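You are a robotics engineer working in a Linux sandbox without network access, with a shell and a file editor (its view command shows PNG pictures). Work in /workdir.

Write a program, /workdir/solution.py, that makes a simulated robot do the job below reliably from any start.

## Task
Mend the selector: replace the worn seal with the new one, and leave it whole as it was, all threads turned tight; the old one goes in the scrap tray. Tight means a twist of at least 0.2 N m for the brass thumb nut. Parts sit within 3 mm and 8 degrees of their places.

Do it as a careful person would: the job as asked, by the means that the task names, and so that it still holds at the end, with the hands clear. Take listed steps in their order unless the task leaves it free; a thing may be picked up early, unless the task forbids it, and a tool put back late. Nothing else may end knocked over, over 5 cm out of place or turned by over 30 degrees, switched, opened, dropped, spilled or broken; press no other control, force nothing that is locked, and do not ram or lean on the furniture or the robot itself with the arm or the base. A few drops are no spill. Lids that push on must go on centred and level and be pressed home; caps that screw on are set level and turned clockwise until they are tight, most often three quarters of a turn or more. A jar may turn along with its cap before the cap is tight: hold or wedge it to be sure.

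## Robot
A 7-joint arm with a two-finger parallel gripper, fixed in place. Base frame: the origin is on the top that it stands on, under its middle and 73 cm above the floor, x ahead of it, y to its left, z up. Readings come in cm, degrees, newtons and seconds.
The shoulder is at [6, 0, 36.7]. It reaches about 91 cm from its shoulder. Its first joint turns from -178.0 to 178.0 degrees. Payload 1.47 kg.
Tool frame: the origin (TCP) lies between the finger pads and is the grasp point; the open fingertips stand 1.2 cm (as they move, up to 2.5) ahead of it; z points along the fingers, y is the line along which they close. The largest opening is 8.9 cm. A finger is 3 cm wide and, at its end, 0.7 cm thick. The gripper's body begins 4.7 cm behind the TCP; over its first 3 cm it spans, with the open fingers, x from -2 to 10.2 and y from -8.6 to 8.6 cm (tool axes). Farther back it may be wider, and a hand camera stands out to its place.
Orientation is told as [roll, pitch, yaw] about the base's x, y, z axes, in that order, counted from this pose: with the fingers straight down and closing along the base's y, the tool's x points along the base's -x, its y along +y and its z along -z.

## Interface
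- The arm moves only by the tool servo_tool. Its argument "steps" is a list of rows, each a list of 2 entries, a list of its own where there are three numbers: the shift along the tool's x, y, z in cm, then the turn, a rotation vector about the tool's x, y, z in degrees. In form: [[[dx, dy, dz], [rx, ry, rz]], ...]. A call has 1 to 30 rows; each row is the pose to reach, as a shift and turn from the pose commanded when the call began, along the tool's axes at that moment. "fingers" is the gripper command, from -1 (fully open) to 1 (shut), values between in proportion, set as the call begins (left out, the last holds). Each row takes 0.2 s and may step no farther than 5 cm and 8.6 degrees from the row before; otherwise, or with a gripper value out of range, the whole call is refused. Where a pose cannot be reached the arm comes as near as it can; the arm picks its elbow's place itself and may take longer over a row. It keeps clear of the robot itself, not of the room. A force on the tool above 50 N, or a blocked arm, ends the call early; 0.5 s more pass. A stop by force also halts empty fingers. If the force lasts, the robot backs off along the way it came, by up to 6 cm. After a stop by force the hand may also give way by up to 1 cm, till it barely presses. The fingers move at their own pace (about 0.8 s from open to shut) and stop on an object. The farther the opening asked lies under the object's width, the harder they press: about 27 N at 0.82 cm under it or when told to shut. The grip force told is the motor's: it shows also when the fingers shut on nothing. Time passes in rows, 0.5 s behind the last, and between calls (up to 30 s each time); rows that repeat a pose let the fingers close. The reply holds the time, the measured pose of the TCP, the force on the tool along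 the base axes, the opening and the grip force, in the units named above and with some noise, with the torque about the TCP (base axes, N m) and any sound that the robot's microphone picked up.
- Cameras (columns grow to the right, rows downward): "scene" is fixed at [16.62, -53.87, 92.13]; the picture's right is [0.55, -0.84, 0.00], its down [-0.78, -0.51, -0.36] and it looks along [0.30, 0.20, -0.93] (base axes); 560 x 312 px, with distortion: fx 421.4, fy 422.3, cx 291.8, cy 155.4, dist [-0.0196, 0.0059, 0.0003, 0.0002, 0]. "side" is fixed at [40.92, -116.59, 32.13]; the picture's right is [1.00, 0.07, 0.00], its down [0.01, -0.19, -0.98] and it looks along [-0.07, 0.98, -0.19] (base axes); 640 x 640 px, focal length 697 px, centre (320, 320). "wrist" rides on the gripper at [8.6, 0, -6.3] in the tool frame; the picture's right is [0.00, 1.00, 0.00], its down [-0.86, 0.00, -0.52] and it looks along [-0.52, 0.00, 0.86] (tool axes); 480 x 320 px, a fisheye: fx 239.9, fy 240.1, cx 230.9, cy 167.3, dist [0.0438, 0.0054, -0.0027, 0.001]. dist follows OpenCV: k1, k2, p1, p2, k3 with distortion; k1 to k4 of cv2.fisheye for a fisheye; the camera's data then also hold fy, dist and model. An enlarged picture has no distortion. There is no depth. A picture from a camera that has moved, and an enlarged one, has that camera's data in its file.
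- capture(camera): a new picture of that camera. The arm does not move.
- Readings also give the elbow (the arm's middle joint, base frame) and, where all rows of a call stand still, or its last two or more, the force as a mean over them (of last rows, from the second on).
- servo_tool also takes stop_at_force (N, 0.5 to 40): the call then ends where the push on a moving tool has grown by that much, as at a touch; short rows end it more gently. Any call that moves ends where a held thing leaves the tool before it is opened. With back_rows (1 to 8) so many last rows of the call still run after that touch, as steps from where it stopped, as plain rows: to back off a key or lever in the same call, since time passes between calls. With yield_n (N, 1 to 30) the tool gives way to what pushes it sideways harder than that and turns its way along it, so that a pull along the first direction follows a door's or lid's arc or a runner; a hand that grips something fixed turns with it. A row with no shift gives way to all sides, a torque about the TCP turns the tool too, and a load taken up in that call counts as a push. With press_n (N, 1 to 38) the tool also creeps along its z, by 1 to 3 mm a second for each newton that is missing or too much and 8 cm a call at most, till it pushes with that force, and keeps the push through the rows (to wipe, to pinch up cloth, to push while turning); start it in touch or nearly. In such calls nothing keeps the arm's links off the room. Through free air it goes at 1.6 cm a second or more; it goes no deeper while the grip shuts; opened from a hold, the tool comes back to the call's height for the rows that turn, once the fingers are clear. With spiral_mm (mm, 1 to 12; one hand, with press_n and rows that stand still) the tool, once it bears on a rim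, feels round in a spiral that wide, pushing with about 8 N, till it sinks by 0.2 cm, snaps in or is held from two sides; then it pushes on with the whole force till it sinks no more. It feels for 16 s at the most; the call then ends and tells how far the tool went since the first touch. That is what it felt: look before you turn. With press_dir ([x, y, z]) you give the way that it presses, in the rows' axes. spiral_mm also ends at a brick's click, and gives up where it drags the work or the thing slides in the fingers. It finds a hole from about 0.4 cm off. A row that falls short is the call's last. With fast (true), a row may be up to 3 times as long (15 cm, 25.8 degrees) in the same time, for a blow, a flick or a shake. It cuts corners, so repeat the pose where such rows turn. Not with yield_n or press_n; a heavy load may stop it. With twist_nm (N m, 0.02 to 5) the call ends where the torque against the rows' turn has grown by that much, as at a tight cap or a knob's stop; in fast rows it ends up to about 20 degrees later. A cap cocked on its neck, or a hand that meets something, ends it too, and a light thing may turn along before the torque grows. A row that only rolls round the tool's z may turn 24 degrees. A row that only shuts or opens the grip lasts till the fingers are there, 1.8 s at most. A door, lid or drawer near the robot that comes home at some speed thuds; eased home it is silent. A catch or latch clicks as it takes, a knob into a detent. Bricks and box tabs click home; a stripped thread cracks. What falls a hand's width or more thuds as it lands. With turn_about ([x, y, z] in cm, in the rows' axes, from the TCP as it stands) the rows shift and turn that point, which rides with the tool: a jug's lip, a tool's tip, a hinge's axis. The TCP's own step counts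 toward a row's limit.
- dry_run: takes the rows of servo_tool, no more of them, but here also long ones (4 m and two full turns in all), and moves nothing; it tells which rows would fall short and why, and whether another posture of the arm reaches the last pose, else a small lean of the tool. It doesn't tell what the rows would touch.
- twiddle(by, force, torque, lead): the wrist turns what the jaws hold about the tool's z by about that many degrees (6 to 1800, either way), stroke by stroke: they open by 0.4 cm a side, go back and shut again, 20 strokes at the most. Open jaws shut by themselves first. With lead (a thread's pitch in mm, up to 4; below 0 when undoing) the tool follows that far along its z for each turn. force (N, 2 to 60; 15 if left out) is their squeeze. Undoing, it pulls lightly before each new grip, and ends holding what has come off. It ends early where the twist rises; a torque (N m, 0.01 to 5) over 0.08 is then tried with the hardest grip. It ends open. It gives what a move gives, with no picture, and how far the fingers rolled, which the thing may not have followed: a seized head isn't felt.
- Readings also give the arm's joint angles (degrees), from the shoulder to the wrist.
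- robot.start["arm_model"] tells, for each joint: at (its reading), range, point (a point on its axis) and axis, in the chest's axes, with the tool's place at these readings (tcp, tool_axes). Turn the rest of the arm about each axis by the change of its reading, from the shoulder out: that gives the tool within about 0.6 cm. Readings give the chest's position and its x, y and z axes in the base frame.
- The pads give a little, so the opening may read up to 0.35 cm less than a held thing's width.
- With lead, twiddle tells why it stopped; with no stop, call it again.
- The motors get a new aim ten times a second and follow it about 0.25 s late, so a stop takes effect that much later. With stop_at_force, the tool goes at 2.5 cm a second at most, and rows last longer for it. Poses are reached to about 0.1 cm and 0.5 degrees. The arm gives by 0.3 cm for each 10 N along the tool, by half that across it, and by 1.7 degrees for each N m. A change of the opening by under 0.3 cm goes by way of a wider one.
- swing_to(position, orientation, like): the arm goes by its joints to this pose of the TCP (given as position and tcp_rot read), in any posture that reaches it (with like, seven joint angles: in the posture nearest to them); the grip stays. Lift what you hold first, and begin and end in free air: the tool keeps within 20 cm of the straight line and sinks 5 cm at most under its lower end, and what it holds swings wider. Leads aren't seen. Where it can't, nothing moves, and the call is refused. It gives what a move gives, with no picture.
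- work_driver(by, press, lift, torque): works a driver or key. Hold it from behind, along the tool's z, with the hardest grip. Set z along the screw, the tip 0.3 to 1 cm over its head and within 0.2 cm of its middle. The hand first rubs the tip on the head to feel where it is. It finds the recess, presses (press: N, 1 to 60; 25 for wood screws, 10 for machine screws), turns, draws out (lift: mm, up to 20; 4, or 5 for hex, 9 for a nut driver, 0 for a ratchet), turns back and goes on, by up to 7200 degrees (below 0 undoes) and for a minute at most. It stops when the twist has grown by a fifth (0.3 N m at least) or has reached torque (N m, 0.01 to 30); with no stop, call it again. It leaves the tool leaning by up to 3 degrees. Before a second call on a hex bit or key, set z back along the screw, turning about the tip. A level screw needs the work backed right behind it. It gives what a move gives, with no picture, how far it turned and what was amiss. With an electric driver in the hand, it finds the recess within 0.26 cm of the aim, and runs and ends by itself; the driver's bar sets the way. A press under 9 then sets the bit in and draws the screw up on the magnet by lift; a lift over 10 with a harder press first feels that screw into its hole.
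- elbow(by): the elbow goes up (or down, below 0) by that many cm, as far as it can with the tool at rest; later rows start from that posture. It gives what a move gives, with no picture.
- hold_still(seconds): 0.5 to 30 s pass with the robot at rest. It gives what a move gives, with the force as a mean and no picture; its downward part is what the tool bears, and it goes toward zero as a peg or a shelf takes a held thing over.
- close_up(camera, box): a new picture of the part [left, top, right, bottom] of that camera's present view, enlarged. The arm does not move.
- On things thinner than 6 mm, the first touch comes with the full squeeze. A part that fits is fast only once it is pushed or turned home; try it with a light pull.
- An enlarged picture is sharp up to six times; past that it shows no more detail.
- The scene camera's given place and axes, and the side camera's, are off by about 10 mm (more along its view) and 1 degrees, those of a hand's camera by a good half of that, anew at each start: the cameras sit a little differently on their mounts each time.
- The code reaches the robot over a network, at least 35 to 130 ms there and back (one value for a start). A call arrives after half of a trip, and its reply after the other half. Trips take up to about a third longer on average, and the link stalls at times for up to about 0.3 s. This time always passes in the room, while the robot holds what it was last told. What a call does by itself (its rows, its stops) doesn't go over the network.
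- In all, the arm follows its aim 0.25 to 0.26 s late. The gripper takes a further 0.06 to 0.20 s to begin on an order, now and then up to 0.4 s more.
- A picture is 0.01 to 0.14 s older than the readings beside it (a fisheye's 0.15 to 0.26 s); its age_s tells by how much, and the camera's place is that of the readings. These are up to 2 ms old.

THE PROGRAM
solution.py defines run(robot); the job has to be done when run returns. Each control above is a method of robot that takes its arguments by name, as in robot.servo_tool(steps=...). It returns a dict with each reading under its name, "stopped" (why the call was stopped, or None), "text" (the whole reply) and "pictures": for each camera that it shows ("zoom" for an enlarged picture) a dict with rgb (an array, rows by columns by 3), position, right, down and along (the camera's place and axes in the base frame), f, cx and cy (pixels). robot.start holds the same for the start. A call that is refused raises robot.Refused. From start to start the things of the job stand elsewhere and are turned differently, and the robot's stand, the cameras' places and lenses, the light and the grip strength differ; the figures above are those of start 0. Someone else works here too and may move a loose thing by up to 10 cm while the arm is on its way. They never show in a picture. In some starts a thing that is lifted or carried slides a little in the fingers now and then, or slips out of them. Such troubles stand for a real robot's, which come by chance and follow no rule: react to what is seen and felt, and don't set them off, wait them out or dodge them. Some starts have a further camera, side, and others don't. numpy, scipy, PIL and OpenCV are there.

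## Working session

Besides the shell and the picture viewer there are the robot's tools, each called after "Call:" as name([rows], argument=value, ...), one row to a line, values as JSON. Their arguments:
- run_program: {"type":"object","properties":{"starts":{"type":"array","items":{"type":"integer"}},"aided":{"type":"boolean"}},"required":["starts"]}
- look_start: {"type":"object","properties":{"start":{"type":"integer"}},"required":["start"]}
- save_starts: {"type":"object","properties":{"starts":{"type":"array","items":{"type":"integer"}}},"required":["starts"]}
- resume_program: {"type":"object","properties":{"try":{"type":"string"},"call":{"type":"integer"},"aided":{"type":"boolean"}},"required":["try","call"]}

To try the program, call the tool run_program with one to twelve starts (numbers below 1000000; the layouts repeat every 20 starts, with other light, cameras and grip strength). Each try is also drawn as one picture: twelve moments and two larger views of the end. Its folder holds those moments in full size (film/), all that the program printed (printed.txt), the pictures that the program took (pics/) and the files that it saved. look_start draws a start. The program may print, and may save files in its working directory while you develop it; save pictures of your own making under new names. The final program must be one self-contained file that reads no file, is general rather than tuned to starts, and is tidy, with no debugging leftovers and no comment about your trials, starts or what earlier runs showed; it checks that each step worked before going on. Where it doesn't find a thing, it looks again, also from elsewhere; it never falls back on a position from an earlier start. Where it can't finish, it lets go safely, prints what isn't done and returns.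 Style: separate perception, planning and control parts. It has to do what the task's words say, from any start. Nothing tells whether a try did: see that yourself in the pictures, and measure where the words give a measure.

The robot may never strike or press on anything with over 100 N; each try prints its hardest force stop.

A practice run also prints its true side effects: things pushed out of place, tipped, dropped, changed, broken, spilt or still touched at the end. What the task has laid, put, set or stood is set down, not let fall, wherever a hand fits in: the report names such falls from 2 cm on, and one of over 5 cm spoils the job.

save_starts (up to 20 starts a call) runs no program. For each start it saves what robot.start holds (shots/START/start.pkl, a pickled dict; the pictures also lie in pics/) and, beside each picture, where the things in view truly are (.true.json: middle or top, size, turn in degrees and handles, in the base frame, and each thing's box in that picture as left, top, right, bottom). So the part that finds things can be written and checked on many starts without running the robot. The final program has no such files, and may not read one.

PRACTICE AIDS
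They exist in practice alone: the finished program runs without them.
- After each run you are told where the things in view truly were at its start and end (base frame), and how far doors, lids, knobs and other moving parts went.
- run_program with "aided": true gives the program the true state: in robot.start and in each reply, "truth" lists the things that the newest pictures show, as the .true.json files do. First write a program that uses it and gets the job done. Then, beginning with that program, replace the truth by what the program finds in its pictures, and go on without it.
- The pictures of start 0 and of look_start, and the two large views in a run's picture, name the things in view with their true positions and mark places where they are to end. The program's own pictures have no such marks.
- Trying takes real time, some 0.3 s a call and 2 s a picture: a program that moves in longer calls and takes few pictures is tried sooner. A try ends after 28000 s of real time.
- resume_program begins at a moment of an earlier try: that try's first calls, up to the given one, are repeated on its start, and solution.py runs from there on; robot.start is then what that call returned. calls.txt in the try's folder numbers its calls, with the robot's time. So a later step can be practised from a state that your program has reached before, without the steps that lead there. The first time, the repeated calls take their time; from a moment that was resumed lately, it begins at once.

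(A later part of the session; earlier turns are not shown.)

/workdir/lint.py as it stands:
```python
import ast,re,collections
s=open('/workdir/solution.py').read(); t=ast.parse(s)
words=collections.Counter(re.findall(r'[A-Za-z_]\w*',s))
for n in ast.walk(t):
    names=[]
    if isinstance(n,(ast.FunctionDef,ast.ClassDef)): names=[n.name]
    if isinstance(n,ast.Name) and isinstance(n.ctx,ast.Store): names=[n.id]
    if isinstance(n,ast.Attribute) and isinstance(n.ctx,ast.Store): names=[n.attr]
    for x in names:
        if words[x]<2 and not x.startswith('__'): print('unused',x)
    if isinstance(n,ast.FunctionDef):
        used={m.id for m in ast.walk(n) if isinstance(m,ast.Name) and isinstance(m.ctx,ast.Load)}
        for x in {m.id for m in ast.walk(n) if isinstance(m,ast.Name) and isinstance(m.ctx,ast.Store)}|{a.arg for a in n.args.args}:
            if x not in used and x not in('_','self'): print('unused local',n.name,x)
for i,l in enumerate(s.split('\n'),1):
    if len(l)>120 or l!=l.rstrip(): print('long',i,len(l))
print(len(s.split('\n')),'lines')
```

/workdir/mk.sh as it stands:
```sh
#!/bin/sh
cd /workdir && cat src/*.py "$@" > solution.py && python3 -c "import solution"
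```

```bash
cd /workdir && cat src/e_hand.py src/f_plan.py
```

```text
# ============================================================================
# Planning
# ============================================================================

FULL_OPENING, HALF_FINGER = 8.9, 1.5
CAMERA_PLACE = (8.6, 0.0, -6.3)
TIP_CLEARANCE = 0.25
JAW_PLAY, RELEASE_PLAY = 1.3, 0.8    # how much wider than a part the fingers open to take and to leave it
MAX_SPIN, MAX_LEAN = 150.0, 55.0


def hand_axes(yaw, lean=(0, 0, 0)):
    """Tool axes for fingers down and turned by yaw, then leant by a rotation vector."""
    return turn(lean) @ turn(yaw * UP) @ np.diag([-1.0, 1.0, -1.0])


def yaw_and_lean(hand):
    lean = turn_between(-UP, hand.axis)
    return heading(-turn(-lean) @ hand.R[:, 0]), lean


def fingertip(opening):
    """How far the fingertips stand ahead of the TCP."""
    return float(np.interp(opening, [0, 1.2, 2.5, 3.2, 4, 5, 6, 7.5, 8.9],
                           [2.44, 2.56, 2.54, 2.52, 2.44, 2.30, 2.13, 1.75, 1.24]))


def hand_points(opening):
    """Points on the outside of the fingers, the gripper, its camera and the wrist, in the tool frame."""
    tip, across = fingertip(opening), np.linspace(-HALF_FINGER, HALF_FINGER, 5)

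    def sides(*outward):
        return [side * (opening / 2 + y) for y in outward for side in (-1, 1)]

    swing = np.degrees(np.arccos((opening / 2 - 0.9) / 5.5)) - 50
    link = np.linspace((0, 3.9, 4.8), (0, 5.5, 1.6), 5) @ turn([-swing, 0, 0]) + (1.0, 3.5, -9.1)
    return np.vstack([
        *(link * (x, y, 1) for x in (-1, 1) for y in (-1, 1)),
        lattice(across, sides(0, 0.9), tip - np.arange(5)),
        lattice((-0.8, 0, 0.8), sides(1.6), tip - np.arange(1, 5)),
        lattice((-1, 1), sides(2.3), [tip - 5]),
        lattice((-2, 0, 2), range(-4, 5, 2), [-4.7]),
        lattice((-3.7, 3.7), range(-5, 6, 2), [-7.5]),
        lattice((4, 5.5, 7, 8.5, 10, 11.5), np.linspace(-3, 3, 5), [-5.5]),
        lattice((-6, -4.8), np.linspace(-3, 3, 5), [-7.5, -11.5]),
        ring(6.0, [-12, -18, -24], 12)])


class Reach:
    """What the arm can reach, from the lengths in its model and the poses that it fell short of."""
    FOLDED = 21.0           # the wrist comes no nearer to the first joint's axis

    def __init__(self, start):
        model = start["arm_model"]
        points, tcp = np.array(model["point"], float), np.array(model["tcp"], float)
        tool_z = np.array(model["axis"][6], float)
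        self.shoulder = np.array(start["chest position"]) + points[1] @ np.array(start["chest axes"])
        self.length = np.linalg.norm(points[3] - points[1]) + np.linalg.norm(points[5] - points[3])
        self.wrist_behind = abs(np.dot(tcp - points[5], tool_z))
        self.wrist_aside = np.linalg.norm(np.cross(tcp - points[5], tool_z))
        self.missed = []

    def bearing(self, point):
        return heading(point - self.shoulder)

    def spin(self, hand):
        """The hand's turn away from the middle of the last joint's range."""
        return wrap(yaw_and_lean(hand)[0] - self.bearing(hand.p) - 180)

    def hand(self, point, spin=0.0, outward=0.0):
        """The hand at a point, with this spin, its fingers leant away from the robot."""
        bearing = self.bearing(np.asarray(point, float))
        return Pose(point, hand_axes(bearing + 180 + spin, outward * direction(bearing - 90)))

    def slack(self, hand):
        """How much farther the arm could stretch with the hand there."""
        flange = hand.p - self.wrist_behind * hand.axis - self.shoulder
        along = np.dot(flange, hand.axis)
        across = np.linalg.norm(flange - along * hand.axis) - self.wrist_aside
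        return self.length - np.hypot(along, across)

    def elbow_room(self, hand):
        """How much farther the arm could fold with the hand there."""
        return flat_distance(hand.p - self.wrist_behind * hand.axis, self.shoulder) - self.FOLDED

    def allows(self, hand):
        spin = self.spin(hand)
        missed = any(np.linalg.norm(hand.p - pose.p) < 4 and abs(spin - self.spin(pose)) < 25
                     for pose in self.missed)
        return self.slack(hand) > 0.8 and self.elbow_room(hand) > 0 and abs(spin) <= MAX_SPIN and not missed

    def between(self, start, goal, last_joint=0.0):
        """The way from start to goal as a function on 0..1, and the angle that it turns by."""
        (yaw, lean), (_, goal_lean) = yaw_and_lean(start), yaw_and_lean(goal)
        spin = wrap(self.spin(start) + last_joint) - last_joint
        swing = self.spin(goal) - spin + wrap(self.bearing(goal.p) - self.bearing(start.p))

        def pose(t):
            return Pose(start.p + t * (goal.p - start.p),
                        hand_axes(yaw + t * swing, lean + t * (goal_lean - lean)))
        return pose, abs(swing) + np.linalg.norm(goal_lean - lean)


def box_distance(points, pose, size):
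    """Signed distances of points from a box that stands on the origin of pose."""
    half = np.array(size) / 2
    beyond = np.abs(pose.local(points) - half[2] * UP) - half
    return np.linalg.norm(np.maximum(beyond, 0), axis=-1) + np.minimum(beyond.max(axis=-1), 0)


class World:
    """The valve, the loose things and a map of the table; whatever else is there counts as tall."""
    CELL, EXTENT = 0.5, 50.0
    UNKNOWN_SLOPE, UNKNOWN_HEIGHT = 2.5, 28.0
    ROBOT_STAND = (34.0, 34.0, 12.0)

    def __init__(self, valve, things):
        self.valve, self.things = valve, things
        self.studs = [valve.apply([x, 0, 0]) for x in (-STUD_X, STUD_X)]
        steps = np.arange(-self.EXTENT, self.EXTENT + self.CELL / 2, self.CELL)
        self.cells = valve.apply(lattice(steps, steps, [0])).reshape(len(steps), len(steps), 3)
        self.seen_bare, self.explained = np.zeros((2, len(steps), len(steps)), bool)
        self.bare_map = self.room_map = None

    def map_table(self, views):
        """Adds the bare table in these pictures, and what the known things cover, to the map."""
        for view in views:
            self.seen_bare |= view.sample(table_mask(view, self.valve), self.cells, 0) > 0
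        self.explained |= np.min([box_distance(self.cells, *box) for box in self.boxes()], axis=0) < 1.0
        unknown = ndimage.binary_opening(~(self.seen_bare | self.explained), disc(6 / self.CELL), border_value=1)
        depth = ndimage.distance_transform_edt
        self.bare_map = depth(ndimage.binary_closing(self.seen_bare)) * self.CELL
        self.room_map = (depth(~unknown) - depth(unknown)) * self.CELL

    def _look_up(self, grid, points):
        cells = np.rint((self.valve.local(points)[..., :2] + self.EXTENT) / self.CELL).astype(int)
        cells = np.clip(cells, 0, len(grid) - 1)
        return grid[cells[..., 0], cells[..., 1]]

    def bare(self, points):
        """How far the table was seen bare round the points."""
        return self._look_up(self.bare_map, points)

    def room(self, points):
        """How far the points are, in plan, from the table's edge and from unknown things."""
        return self._look_up(self.room_map, points)

    def boxes(self, without=None):
        """Poses and sizes of boxes that hold the known things."""
        boxes = [(Pose(), self.ROBOT_STAND), (self.valve, BODY_SIZE), (self.valve, FOOT_SIZE),
                 (self.valve, (ROTOR_WIDTH, ROTOR_WIDTH, ROTOR_TOP))]
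        boxes += [(Pose(stud, self.valve.R), (width, width, top)) for stud in self.studs
                  for width, top in ((POST_WIDTH, PLATE_SEAT), (STUD_WIDTH, STUD_TOP))]
        for thing in self.things:
            if thing is not without and thing.pose is not None:
                boxes += [(thing.pose @ Pose(place), size) for place, size in thing.boxes]
        return boxes

    def ground(self, point, without=None):
        """Height of the highest broad surface under a point."""
        tops = [pose.p[2] + size[2] for pose, size in self.boxes(without)
                if min(size[:2]) > 2.5 and box_distance(point, pose.at_height(point[2]), size) < 0.5]
        return max([top for top in tops if top < point[2]], default=0.0)

    def gap_under(self, part, pose):
        """How far over what bears it a part would be in this pose; a stud bears a nut at any height."""
        if pose.tilt < 1 and any(flat_distance(pose.p, stud) < 0.3 for stud in self.studs):
            return 0.0
        return pose.apply(part.points)[:, 2].min() - self.ground(pose.apply(part.size[2] / 2 * UP), part)

    def clearances(self, points, without=None):
        """The least distance of the points from the known things, and from the unknown ones."""
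        known = min(box_distance(points, *box).min() for box in self.boxes(without))
        z = points[..., 2]
        unknown = np.maximum(self.room(points) + z / self.UNKNOWN_SLOPE, z - self.UNKNOWN_HEIGHT).min()
        return known, unknown


@dataclass
class Grip:
    """A held part, the fingers' opening, its pose in the tool frame, and the pose that a picture then gave."""
    part: Part
    opening: float
    pose: Pose
    shown: Pose = None

    @property
    def slant(self):
        """The angle between the part's axis and the fingers."""
        return 180 - self.pose.tilt

    @property
    def overlap(self):
        """How much of the part's waist lies between the fingers."""
        width, _, top = self.part.waist
        return fingertip(width) - self.pose.apply(top * UP)[2]

    @property
    def points(self):
        return self.pose.apply(self.part.points)

    def hand_for(self, pose):
        return pose @ self.pose.inverse()


class Planner:
    """Chooses poses of the hand that the arm reaches and that keep clear of everything."""
    CRUISE = 3.8

    def __init__(self, reach, world):
        self.reach, self.world = reach, world

    def _best(self, options, opening, part, what):
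        """Of (cost, poses of the hand) the poses with the least cost and the most room."""
        body = hand_points(opening)
        best, least = None, np.inf
        for cost, hands in sorted(options, key=lambda option: option[0]):
            if cost >= least:
                break
            if not all(self.reach.allows(hand) and self.reach.allows(hand.shifted(6 * UP)) for hand in hands):
                continue
            points = np.array([hand.apply(body) for hand in hands])
            if points[:, body[:, 2] < -2, 2].min() < 1.2:
                continue
            known, unknown = self.world.clearances(points, part)
            cramp = max(7 - min(map(self.reach.elbow_room, hands)), 0)
            cost += 4 * max(1.0 - known, 0) + 1.5 * max(1.5 - unknown, 0) + 0.6 * cramp
            if known > 0.1 and unknown > -2 and cost < least:
                best, least = hands, cost
        if best is None:
            raise Trouble(f"there is no room to {what}")
        return best

    def _effort(self, hand, now):
        """A small cost for turning the wrist, and a large one for ending near its limits."""
        spin = self.reach.spin(hand)
        return abs(spin - self.reach.spin(now)) / 900 + abs(spin) / 600 + max(abs(spin) - 100, 0) / 20

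    def lookouts(self, point, spin, opening, part):
        """Two poses, with about this spin, from which the camera sees a point from above and aslant."""
        options = []
        for trial, outward, distance in product(range(-135, 136, 15), (0, 20, 35), (9, 12, 16, 22)):
            hand = self.reach.hand(point, trial, outward)
            hands = [hand @ Pose([x, 0, -distance]) for x in (-7, 1)]
            sight_lines = np.array([np.linspace(point, hand.apply(CAMERA_PLACE), 12)[2:] for hand in hands])
            hidden = max(1.8 - self.world.clearances(sight_lines, part)[0], 0)
            options.append((abs(trial - spin) / 60 + outward / 15 + distance / 6 + 3 * hidden, hands))
        return self._best(options, opening, part, f"look at the {part.name}")

    @staticmethod
    def _holds(part, lean):
        """Costs, offsets across the fingers and depths with which a leaning hand may hold the waist."""
        _, low, high = part.waist
        under = part.pose.apply([part.ledge * UP] if part.ledge else part.points)[:, 2].min()
        room = part.pose.apply((low + high) / 2 * UP)[2] - under - TIP_CLEARANCE
        aside, depth = 0.0, min(room, 1.0)
        if part.ledge:
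            return [(0, aside, depth)]
        if lean:
            # One corner of a leaning finger comes lowest: hold the part near that corner.
            sin, cos = np.sin(np.radians(lean)), np.cos(np.radians(lean))
            depth = min(0.55, room / (sin + cos))
            aside = max(HALF_FINGER - (room - depth * cos) / sin, 0.0)
        # In a cramped spot, the fingers' edges or very tips have to do.
        return [(0, aside, depth), (8, max(aside, 1.15), depth), (9, aside, 0.2), (12, max(aside, 1.3), 0.2)]

    def grasp(self, part, now):
        """The hand round the part's waist, as nearly along the part's axis as there is room for."""
        width, low, high = part.waist
        middle = part.pose.apply((low + high) / 2 * UP)
        first_yaw = heading(part.pose.axis) if part.toppled else self.reach.bearing(middle)
        options = []
        for lean in {0, 10, 20, 30, 40, 50, min(round(part.pose.tilt), MAX_LEAN)}:
            for yaw, side in product(range(0, 360, 10), (-1, 1)):
                askew = part.toppled and yaw % 180 != 0
                if askew and lean:
                    continue
                axes = hand_axes(first_yaw + yaw) @ turn([0, side * lean, 0])
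                slant = np.linalg.norm(turn_between(-axes[:, 2], part.pose.axis))
                cost = slant / 8 + 25 * askew + self._effort(Pose(middle, axes), now)
                options += [(cost + extra, [Pose(middle, axes) @ Pose([side * aside, 0, depth - fingertip(width)])])
                            for extra, aside, depth in self._holds(part, lean)]
        return self._best(options, width + JAW_PLAY, part, f"grasp the {part.name}")[0]

    def _resting(self, grip, place, axes):
        """The hand with these axes whose part is over a place, and part or fingers just touch down."""
        hand = Pose(place, axes)
        hand = hand.shifted(place - (hand @ grip.pose).apply(grip.part.size[2] / 2 * UP))
        tips = lattice((-HALF_FINGER, HALF_FINGER), [0], [fingertip(grip.part.waist[0])])
        return hand.shifted((place[2] - hand.apply(np.vstack([grip.points, tips]))[:, 2].min()) * UP)

    def _stances(self, grip):
        """Costs and poses of the hand that stand the part on the origin: upright, on edge, or else anyhow.

        A part on edge is taken up again by a leaning hand, whose pose is added so that it gets room too.
        """
        origin = np.zeros(3)
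        for yaw in np.arange(0, 360, 30) + self.world.valve.yaw:
            axes = hand_axes(yaw)
            top = axes @ grip.pose.axis
            righting = turn_between(top, UP)
            leaning = Pose(1.5 * UP, hand_axes(heading(top), -MAX_LEAN * unit(righting))) @ Pose(-2 * UP)
            for tilt in (0, 15, 25, 90, 100, 108):
                if tilt % 90 == 0 or grip.slant > tilt + 10:
                    hand = self._resting(grip, origin, turn(righting - tilt * unit(righting)) @ axes)
                    if tilt < 90 or grip.slant > 45:
                        yield tilt / 8, [hand] if tilt < 90 else [hand, leaning]
            yield 25, [self._resting(grip, origin, axes)]

    def parking(self, grip, now):
        """The hand that sets the held part down on bare table nearby, well away from the rest."""
        world, part = self.world, grip.part
        places = world.valve.apply(lattice(range(-28, 15, 2), range(-20, 21, 2), [0]))
        places = places[(world.bare(places) > 2.5) & (world.room(places) > 5)]
        options = []
        for cost, hands in self._stances(grip):
            feet = places[:, None] + hands[0].apply(grip.points) * [1, 1, 0]
            apart = np.min([box_distance(feet, pose.at_height(0), size).min(axis=1)
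                            for pose, size in world.boxes(part)], axis=0)
            bare, room = world.bare(feet).min(axis=1), world.room(feet).min(axis=1)
            costs = cost + 0.8 * np.maximum(4.5 - apart, 0) + 0.25 * np.maximum(12 - room, 0)
            for index in np.flatnonzero((apart > 1.5) & (bare > 0.5)):
                there = [hand.shifted(places[index]) for hand in hands]
                strain = max(6 - self.reach.slack(there[0]), 16 - self.reach.elbow_room(there[0]), 0)
                way = flat_distance(there[0].p, now.p) / 12 + self._effort(there[0], now)
                options.append((costs[index] + way + 0.3 * strain, there))
        return self._best(options, part.waist[0] + RELEASE_PLAY, part, f"set the {part.name} down")[0]

    def scrapping(self, grip, tray, now):
        """The hand that holds the part just over the tray's floor, leaning out no more than it must."""
        options = []
        for place in tray.pose.apply(lattice((-2, -1, 0, 1, 2), (-1, 0, 1), [TRAY_FLOOR])):
            for spin, outward in product(range(-135, 136, 15), range(0, 51, 10)):
                hand = self.reach.hand(place, spin, outward)
                sideways = abs(hand.R[2, 1])
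                if sideways < 0.2:
                    hand = self._resting(grip, place, hand.R)
                    cost = outward / 15 + 5 * sideways + flat_distance(place, tray.pose.p) / 3
                    cost += self._effort(hand, now)
                    options += [(cost + 10 * gap, [hand.shifted(gap * UP)]) for gap in (0.5, 1.2)]
        return self._best(options, grip.part.waist[0] + RELEASE_PLAY, grip.part, "reach into the tray")[0]

    def seating(self, grip, seats, now):
        """The hand that holds the part in the handiest of these equivalent poses."""
        hands = [hand for hand in map(grip.hand_for, seats) if self.reach.allows(hand)]
        return min(hands, key=lambda hand: self._effort(hand, now), default=None)

    def route(self, start, goal, opening, grip):
        """Waypoints up from start, across as low as is safe, and down to goal."""
        body = hand_points(opening) if grip is None else np.vstack([hand_points(opening), grip.points])
        for height in np.arange(min(start.p[2], goal.p[2]), 40, 1.0):
            up, over = (pose.at_height(max(pose.p[2], height)) for pose in (start, goal))
            way, angle = self.reach.between(up, over)
            count = int(flat_distance(up.p, over.p) + angle / 6) + 2
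            points = np.vstack([way(t).apply(body) for t in np.linspace(0, 1, count)])
            known, unknown = self.world.clearances(points, grip and grip.part)
            if points[:, 2].min() > self.CRUISE and known > 1.0 and unknown > 0.5:
                break
        return [up, over, goal]
```

```bash
cd /workdir && ./mk.sh && python3 lint.py && tail -15 solution.py && md5sum solution.py && grep -n "open(\|pickle\|imwrite\|truth" solution.py | grep -v "arm.open\|def open" ; awk 'length>120' solution.py | wc -l
```

```text
unused run
1819 lines
                self.arm.feel(self.arm.aim.at_height(2.0))
        self.arm.open(self.arm.opening + JAW_PLAY)
        self.arm.feel(self.arm.aim.at_height(max(self.arm.aim.p[2], 20.0)), force=10.0, step=0.5)


def run(robot):
    job = Job(robot)
    steps = job.steps()
    try:
        while steps:
            steps[0][1]()
            steps.pop(0)
    except (Trouble, robot.Refused) as trouble:
        print(f"Stopped: {trouble}. Not done: {'; '.join(name for name, _ in steps)}.")
    job.withdraw()
cc6cfa59f93dbdac46a089addfcdeec8  solution.py
0
```

Call:
run_program(starts=[60,61,62,63,64,65,66,67,68,69,70,71])

```text
start 60: the program ran to its end; ended at 993 s after 610 calls; force stops 0; side effects: none; picture: runs/055_start60/film.png
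truly, at the start (base frame, cm): new seal middle [27.9, -24.9, 0.6], turned 105.0 degrees; stator head middle [44.9, -35.7, 8.0], turned -45.0 degrees; brass thumb nut middle [40.8, -31.6, 8.1], turned -45.0 degrees; brass thumb nut middle [49.0, -39.8, 8.1], turned -45.0 degrees; worn seal middle [44.9, -35.7, 5.9], turned -45.0 degrees; scrap tray top [53.5, -49.3, 0.4], turned -7.0 degrees
truly, at the end (base frame, cm): new seal middle [44.9, -35.7, 5.9], turned 135.0 degrees; stator head middle [44.9, -35.7, 8.0], turned -46.0 degrees; brass thumb nut middle [40.8, -31.6, 8.1], turned 68.0 degrees; brass thumb nut middle [49.0, -39.8, 8.1], turned 58.0 degrees; worn seal middle [53.4, -49.3, 1.0], turned -63.0 degrees; scrap tray top [53.5, -49.3, 0.4], turned -7.0 degrees; scrap tray middle [53.5, -49.3, 1.4], turned -7.0 degrees; leaflet middle [64.4, -20.2, 13.3], turned -55.0 degrees

start 61: the program ran to its end; ended at 1017 s after 612 calls; force stops 0; side effects: none; picture: runs/055_start61/film.png
truly, at the start (base frame, cm): new seal middle [41.0, 7.1, 0.6], turned -133.0 degrees; stator head middle [67.0, 6.5, 8.0], turned 0.0 degrees; brass thumb nut middle [61.2, 6.5, 8.1], turned 0.0 degrees; brass thumb nut middle [72.8, 6.5, 8.1], turned 0.0 degrees; worn seal middle [67.0, 6.5, 5.9], turned 0.0 degrees; scrap tray top [87.3, 9.0, 0.4], turned -17.0 degrees; filter cartridge middle [16.0, 32.5, 3.5], turned 0.0 degrees; reagent tube middle [16.0, 28.5, 3.2], turned 0.0 degrees; filter cartridge middle [16.0, 36.5, 3.5], turned 0.0 degrees; reagent tube middle [16.0, 24.5, 3.2], turned 0.0 degrees; pipette tip middle [16.0, 20.5, 3.0], turned 0.0 degrees; pipette tip middle [16.0, 16.5, 3.0], turned 0.0 degrees;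 tip module middle [7.6, 35.5, 2.1], turned -7.0 degrees; leaflet middle [57.4, 32.0, 13.3], turned -6.0 degrees; filter module middle [7.9, 25.7, 2.1], turned 3.0 degrees; cold module middle [7.8, 16.0, 2.1], turned 5.0 degrees
truly, at the end (base frame, cm): new seal middle [67.0, 6.5, 5.9], turned 179.0 degrees; stator head middle [67.0, 6.5, 8.0], turned -1.0 degrees; brass thumb nut middle [61.2, 6.5, 8.1], turned 112.0 degrees; brass thumb nut middle [72.8, 6.5, 8.1], turned 121.0 degrees; worn seal middle [87.4, 9.0, 1.0], turned 11.0 degrees; scrap tray top [87.3, 9.1, 0.4], turned -17.0 degrees; scrap tray middle [87.3, 9.1, 1.4], turned -17.0 degrees; leaflet middle [57.4, 32.0, 13.3], turned -6.0 degrees

start 62: the program ran to its end; ended at 1005 s after 614 calls; force stops 0; side effects: none; picture: runs/055_start62/film.png
truly, at the start (base frame, cm): new seal middle [39.9, -16.3, 0.6], turned -136.0 degrees; stator head middle [41.4, -32.2, 8.0], turned -45.0 degrees; brass thumb nut middle [37.3, -28.1, 8.1], turned -45.0 degrees; brass thumb nut middle [45.5, -36.3, 8.1], turned -45.0 degrees; worn seal middle [41.4, -32.2, 5.9], turned -45.0 degrees; scrap tray top [57.5, -37.2, 0.4], turned -48.0 degrees; leaflet middle [65.7, -17.1, 13.3], turned -47.0 degrees; scrap tray middle [57.5, -37.2, 1.4], turned -48.0 degrees
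truly, at the end (base frame, cm): new seal middle [41.4, -32.2, 5.9], turned 135.0 degrees; stator head middle [41.3, -32.2, 8.0], turned -45.0 degrees; brass thumb nut middle [37.3, -28.1, 8.1], turned 70.0 degrees; brass thumb nut middle [45.5, -36.3, 8.1], turned 69.0 degrees; worn seal middle [57.6, -37.0, 1.0], turned 6.0 degrees; scrap tray top [57.6, -37.2, 0.4], turned -48.0 degrees; scrap tray middle [57.6, -37.2, 1.4], turned -48.0 degrees; leaflet middle [65.7, -17.1, 13.3], turned -47.0 degrees

start 63: the program ran to its end; ended at 1051 s after 623 calls; force stops 0; side effects: none; picture: runs/055_start63/film.png
truly, at the start (base frame, cm): new seal middle [32.5, -45.2, 0.6], turned 151.0 degrees; stator head middle [48.4, -39.2, 8.0], turned -45.0 degrees; brass thumb nut middle [44.3, -35.1, 8.1], turned -45.0 degrees; brass thumb nut middle [52.5, -43.3, 8.1], turned -45.0 degrees; worn seal middle [48.4, -39.2, 5.9], turned -45.0 degrees; scrap tray top [55.3, -59.5, 0.4], turned -78.0 degrees; leaflet middle [68.4, -16.3, 13.3], turned -41.0 degrees; reagent tube middle [27.9, 12.4, 3.2], turned -45.0 degrees; reagent tube middle [25.1, 9.5, 3.2], turned -45.0 degrees; pipette tip middle [22.3, 6.7, 3.0], turned -45.0 degrees; filter cartridge middle [30.8, 15.2, 3.5], turned -45.0 degrees; pipette tip middle [19.4, 3.9, 3.0], turned -45.0 degrees; filter cartridge middle [33.6, 18.0, 3.5], turned -45.0 degrees; filter module middle [20.2, 16.1, 2.1], turned -42.0 degrees; tip module middle [26.9, 23.3, 2.1], turned -52.0 degrees; cold module middle [13.3, 9.3, 2.1], turned -40.0 degrees
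truly, at the end (base frame, cm): new seal middle [48.4, -39.3, 5.9], turned 135.0 degrees; stator head middle [48.4, -39.2, 8.0], turned -45.0 degrees; brass thumb nut middle [44.3, -35.1, 8.1], turned 69.0 degrees; brass thumb nut middle [52.5, -43.3, 8.1], turned 73.0 degrees; worn seal middle [55.4, -59.7, 1.0], turned -38.0 degrees; scrap tray top [55.3, -59.5, 0.4], turned -78.0 degrees; scrap tray middle [55.3, -59.5, 1.4], turned -78.0 degrees; leaflet middle [68.4, -16.3, 13.3], turned -41.0 degrees

start 64: the program ran to its end; ended at 1198 s after 676 calls; force stops 0; side effects: none; picture: runs/055_start64/film.png
truly, at the start (base frame, cm): new seal middle [47.7, -28.4, 0.6], turned -164.0 degrees; stator head middle [44.9, -35.7, 8.0], turned -45.0 degrees; brass thumb nut middle [40.8, -31.6, 8.1], turned -45.0 degrees; brass thumb nut middle [49.0, -39.8, 8.1], turned -45.0 degrees; worn seal middle [44.9, -35.7, 5.9], turned -45.0 degrees; scrap tray top [55.8, -47.8, 0.4], turned 47.0 degrees; leaflet middle [55.3, -11.0, 13.3], turned -36.0 degrees
truly, at the end (base frame, cm): new seal middle [44.9, -35.7, 5.9], turned -45.0 degrees; stator head middle [44.9, -35.8, 8.0], turned -46.0 degrees; brass thumb nut middle [40.8, -31.6, 8.0], turned -34.0 degrees; brass thumb nut middle [49.0, -39.8, 8.1], turned 81.0 degrees; worn seal middle [55.9, -47.9, 1.0], turned -46.0 degrees; scrap tray top [55.8, -47.9, 0.4], turned 47.0 degrees; scrap tray middle [55.8, -47.9, 1.4], turned 47.0 degrees; leaflet middle [55.3, -11.0, 13.3], turned -36.0 degrees
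Trouble: the stator head slipped out of the fingers.

start 65: the program ran to its end; ended at 1239 s after 745 calls; force stops 0; side effects: none; picture: runs/055_start65/film.png
truly, at the start (base frame, cm): new seal middle [42.5, -25.0, 0.6], turned 174.0 degrees; stator head middle [52.0, -35.7, 8.0], turned -45.0 degrees; brass thumb nut middle [47.9, -31.6, 8.1], turned -45.0 degrees; brass thumb nut middle [56.1, -39.8, 8.1], turned -45.0 degrees; worn seal middle [52.0, -35.7, 5.9], turned -45.0 degrees; scrap tray top [66.5, -54.1, 0.4], turned -41.0 degrees; leaflet middle [69.4, -12.8, 13.3], turned -39.0 degrees
truly, at the end (base frame, cm): new seal middle [52.0, -35.7, 5.9], turned 135.0 degrees; stator head middle [52.0, -35.7, 8.0], turned -46.0 degrees; brass thumb nut middle [47.9, -31.6, 8.1], turned 65.0 degrees; brass thumb nut middle [56.1, -39.8, 8.1], turned -158.0 degrees; worn seal middle [65.0, -52.9, 1.0], turned -33.0 degrees; scrap tray top [66.5, -54.1, 0.4], turned -41.0 degrees; scrap tray middle [66.5, -54.1, 1.4], turned -41.0 degrees; leaflet middle [69.4, -12.8, 13.3], turned -39.0 degrees
Trouble: the stator head slipped out of the fingers.
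Trouble: the stator head slipped out of the fingers.
Trouble: the near nut slipped out of the fingers.
Trouble: the far nut slipped out of the fingers.
Trouble: the far nut is not held straight.

start 66: the program ran to its end; ended at 1013 s after 624 calls; force stops 0; side effects: none; picture: runs/055_start66/film.png
truly, at the start (base frame, cm): new seal middle [24.9, -21.8, 0.6], turned 58.0 degrees; stator head middle [41.4, -25.1, 8.0], turned -45.0 degrees; brass thumb nut middle [37.3, -21.0, 8.1], turned -45.0 degrees; brass thumb nut middle [45.5, -29.2, 8.1], turned -45.0 degrees; worn seal middle [41.4, -25.1, 5.9], turned -45.0 degrees; scrap tray top [58.7, -36.2, 0.4], turned -55.0 degrees; leaflet middle [56.7, -8.3, 13.3], turned -48.0 degrees; scrap tray middle [58.7, -36.2, 1.4], turned -55.0 degrees
truly, at the end (base frame, cm): new seal middle [41.4, -25.1, 5.9], turned 135.0 degrees; stator head middle [41.4, -25.1, 8.0], turned -46.0 degrees; brass thumb nut middle [37.3, -21.0, 8.1], turned 71.0 degrees; brass thumb nut middle [45.5, -29.2, 8.1], turned 69.0 degrees; worn seal middle [58.7, -36.2, 1.0], turned -5.0 degrees; scrap tray top [58.7, -36.3, 0.4], turned -55.0 degrees; scrap tray middle [58.7, -36.3, 1.4], turned -55.0 degrees; leaflet middle [56.7, -8.3, 13.3], turned -48.0 degrees

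start 67: the program ran to its end; ended at 1069 s after 651 calls; force stops 0; side effects: none; picture: runs/055_start67/film.png
truly, at the start (base frame, cm): new seal middle [27.3, -27.9, 0.6], turned -76.0 degrees; stator head middle [52.0, -35.7, 8.0], turned -45.0 degrees; brass thumb nut middle [47.9, -31.6, 8.1], turned -45.0 degrees; brass thumb nut middle [56.1, -39.8, 8.1], turned -45.0 degrees; scrap tray top [65.1, -56.7, 0.4], turned -62.0 degrees; leaflet middle [73.1, -22.2, 13.3], turned -34.0 degrees
truly, at the end (base frame, cm): new seal middle [52.0, -35.7, 5.9], turned -45.0 degrees; stator head middle [52.0, -35.7, 8.0], turned -46.0 degrees; brass thumb nut middle [47.9, -31.6, 8.1], turned 78.0 degrees; brass thumb nut middle [56.1, -39.8, 8.0], turned 64.0 degrees; worn seal middle [65.4, -57.0, 1.0], turned -26.0 degrees; scrap tray top [65.2, -56.8, 0.4], turned -62.0 degrees; scrap tray middle [65.2, -56.8, 1.4], turned -62.0 degrees; leaflet middle [73.1, -22.2, 13.3], turned -34.0 degrees

start 68: the program ran to its end; ended at 937 s after 587 calls; force stops 0; side effects: none; picture: runs/055_start68/film.png
truly, at the start (base frame, cm): new seal middle [4.4, -42.4, 0.6], turned -92.0 degrees; stator head middle [11.5, -42.0, 8.0], turned -90.0 degrees; brass thumb nut middle [11.5, -36.2, 8.1], turned -90.0 degrees; brass thumb nut middle [11.5, -47.8, 8.1], turned -90.0 degrees; worn seal middle [11.5, -42.0, 5.9], turned -90.0 degrees; scrap tray top [2.4, -60.9, 0.4], turned -87.0 degrees; scrap tray middle [2.4, -60.9, 1.4], turned -87.0 degrees
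truly, at the end (base frame, cm): new seal middle [11.5, -42.0, 5.9], turned -90.0 degrees; stator head middle [11.5, -42.0, 8.0], turned -90.0 degrees; brass thumb nut middle [11.5, -36.2, 8.1], turned 19.0 degrees; brass thumb nut middle [11.5, -47.8, 8.0], turned 36.0 degrees; worn seal middle [2.4, -61.1, 1.0], turned -135.0 degrees; scrap tray top [2.4, -60.9, 0.4], turned -87.0 degrees; scrap tray middle [2.4, -60.9, 1.4], turned -87.0 degrees; leaflet middle [43.4, -48.5, 13.3], turned -103.0 degrees

start 69: the program ran to its end; ended at 1096 s after 637 calls; force stops 0; side effects: none; picture: runs/055_start69/film.png
truly, at the start (base frame, cm): new seal middle [35.2, -48.0, 0.6], turned 88.0 degrees; stator head middle [41.4, -32.2, 8.0], turned -45.0 degrees; brass thumb nut middle [37.3, -28.1, 8.1], turned -45.0 degrees; brass thumb nut middle [45.5, -36.3, 8.1], turned -45.0 degrees; scrap tray top [61.1, -46.9, 0.4], turned -47.0 degrees; leaflet middle [63.7, -18.0, 13.3], turned -29.0 degrees; reagent tube middle [20.9, 19.4, 3.2], turned -45.0 degrees; reagent tube middle [18.0, 16.6, 3.2], turned -45.0 degrees; pipette tip middle [15.2, 13.8, 3.0], turned -45.0 degrees; filter cartridge middle [23.7, 22.3, 3.5], turned -45.0 degrees; filter cartridge middle [26.5, 25.1, 3.5], turned -45.0 degrees; pipette tip middle [12.4, 11.0, 3.0], turned -45.0 degrees
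truly, at the end (base frame, cm): new seal middle [41.3, -32.2, 5.9], turned 134.0 degrees; stator head middle [41.3, -32.1, 8.0], turned -46.0 degrees; brass thumb nut middle [37.3, -28.1, 8.1], turned 68.0 degrees; brass thumb nut middle [45.5, -36.3, 8.0], turned -161.0 degrees; worn seal middle [61.2, -46.7, 1.0], turned -15.0 degrees; scrap tray top [61.1, -46.9, 0.4], turned -47.0 degrees; scrap tray middle [61.1, -46.9, 1.4], turned -47.0 degrees; leaflet middle [63.7, -18.0, 13.3], turned -29.0 degrees
Trouble: the far nut slipped out of the fingers.
Trouble: the far nut is not held straight.

start 70: the program ran to its end; ended at 956 s after 593 calls; force stops 0; side effects: none; picture: runs/055_start70/film.png
truly, at the start (base frame, cm): new seal middle [41.0, -35.2, 0.6], turned -133.0 degrees; stator head middle [44.9, -28.6, 8.0], turned -45.0 degrees; brass thumb nut middle [40.8, -24.5, 8.1], turned -45.0 degrees; brass thumb nut middle [49.0, -32.7, 8.1], turned -45.0 degrees; worn seal middle [44.9, -28.6, 5.9], turned -45.0 degrees; scrap tray top [67.5, -36.1, 0.4], turned -49.0 degrees; leaflet middle [56.5, -5.9, 13.3], turned -47.0 degrees
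truly, at the end (base frame, cm): new seal middle [44.9, -28.7, 5.9], turned -45.0 degrees; stator head middle [44.9, -28.7, 8.0], turned -45.0 degrees; brass thumb nut middle [40.8, -24.5, 8.1], turned 76.0 degrees; brass thumb nut middle [49.0, -32.7, 8.0], turned 60.0 degrees; worn seal middle [66.7, -36.8, 1.0], turned 29.0 degrees; scrap tray top [67.5, -36.1, 0.4], turned -49.0 degrees; scrap tray middle [67.5, -36.1, 1.4], turned -49.0 degrees; leaflet middle [56.5, -5.9, 13.3], turned -47.0 degrees

start 71: the program ran to its end; ended at 1019 s after 614 calls; force stops 0; side effects: none; picture: runs/055_start71/film.png
truly, at the start (base frame, cm): new seal middle [47.8, 45.6, 0.6], turned 89.0 degrees; stator head middle [35.7, 52.0, 8.0], turned 45.0 degrees; brass thumb nut middle [31.6, 47.9, 8.1], turned 45.0 degrees; brass thumb nut middle [39.8, 56.1, 8.1], turned 45.0 degrees; worn seal middle [35.7, 52.0, 5.9], turned 45.0 degrees; scrap tray top [50.6, 64.9, 0.4], turned -34.0 degrees
truly, at the end (base frame, cm): new seal middle [35.7, 52.0, 5.9], turned 45.0 degrees; stator head middle [35.7, 52.0, 8.0], turned 45.0 degrees; brass thumb nut middle [31.6, 47.9, 8.1], turned 156.0 degrees; brass thumb nut middle [39.8, 56.1, 8.1], turned 154.0 degrees; worn seal middle [50.7, 64.8, 1.0], turned 48.0 degrees; scrap tray top [50.5, 64.9, 0.4], turned -35.0 degrees; scrap tray middle [50.5, 64.9, 1.4], turned -35.0 degrees; leaflet middle [17.3, 69.7, 13.3], turned 52.0 degrees
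Trouble: the near nut hangs on its thread.
```

View /workdir/runs/055_start65/film.png

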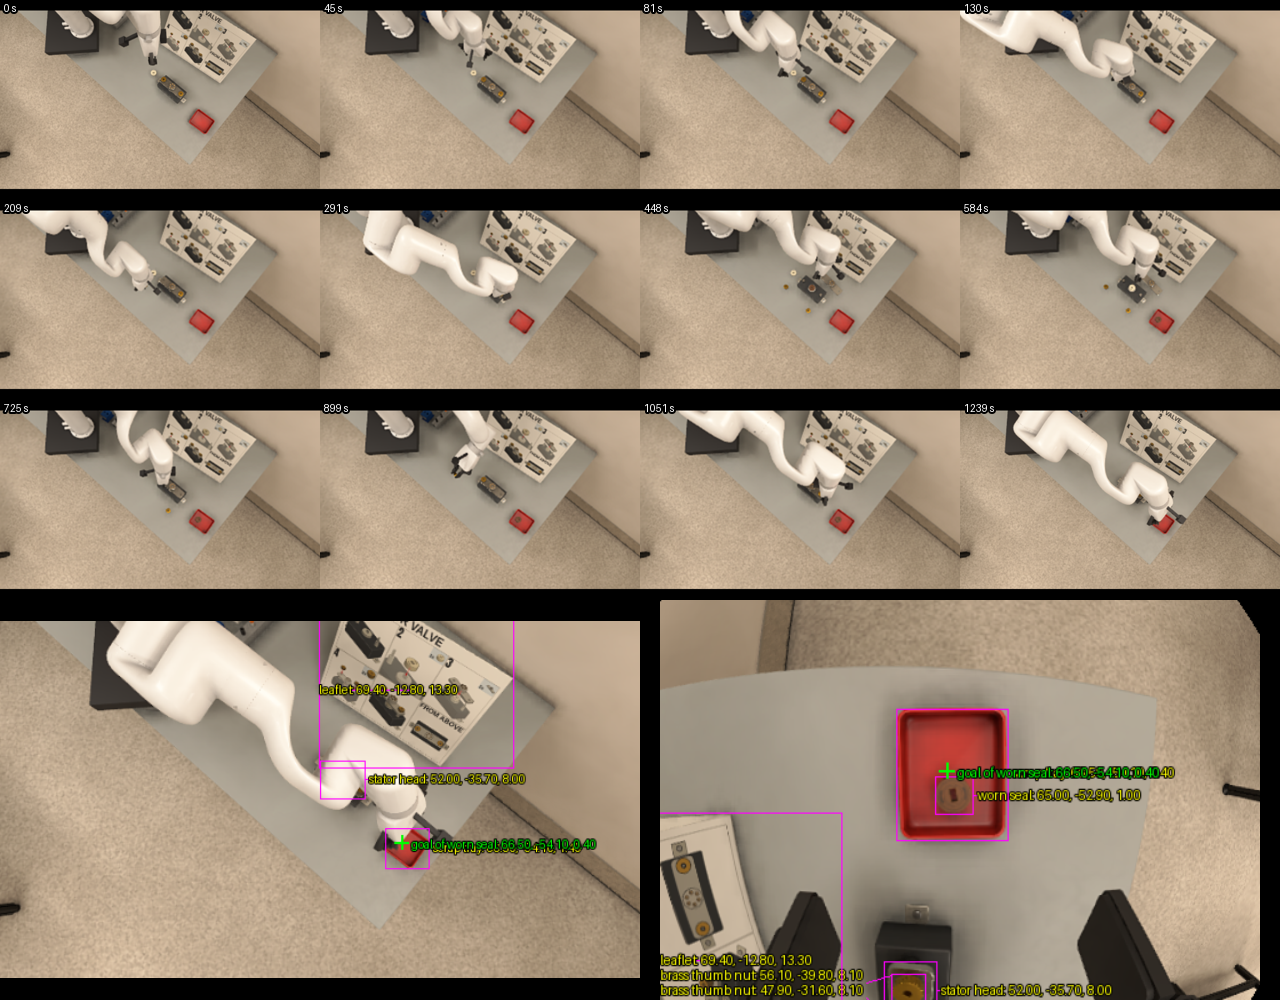

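```bash
cd /workdir; tail -22 runs/055_start65/calls.txt | head -8
```

```text
724 1203.9 s servo_tool
725 1205.5 s hold_still
726 1205.6 s capture
727 1209.8 s servo_tool
728 1211.4 s hold_still
729 1211.5 s capture
730 1215.7 s servo_tool
731 1217.3 s hold_still
```

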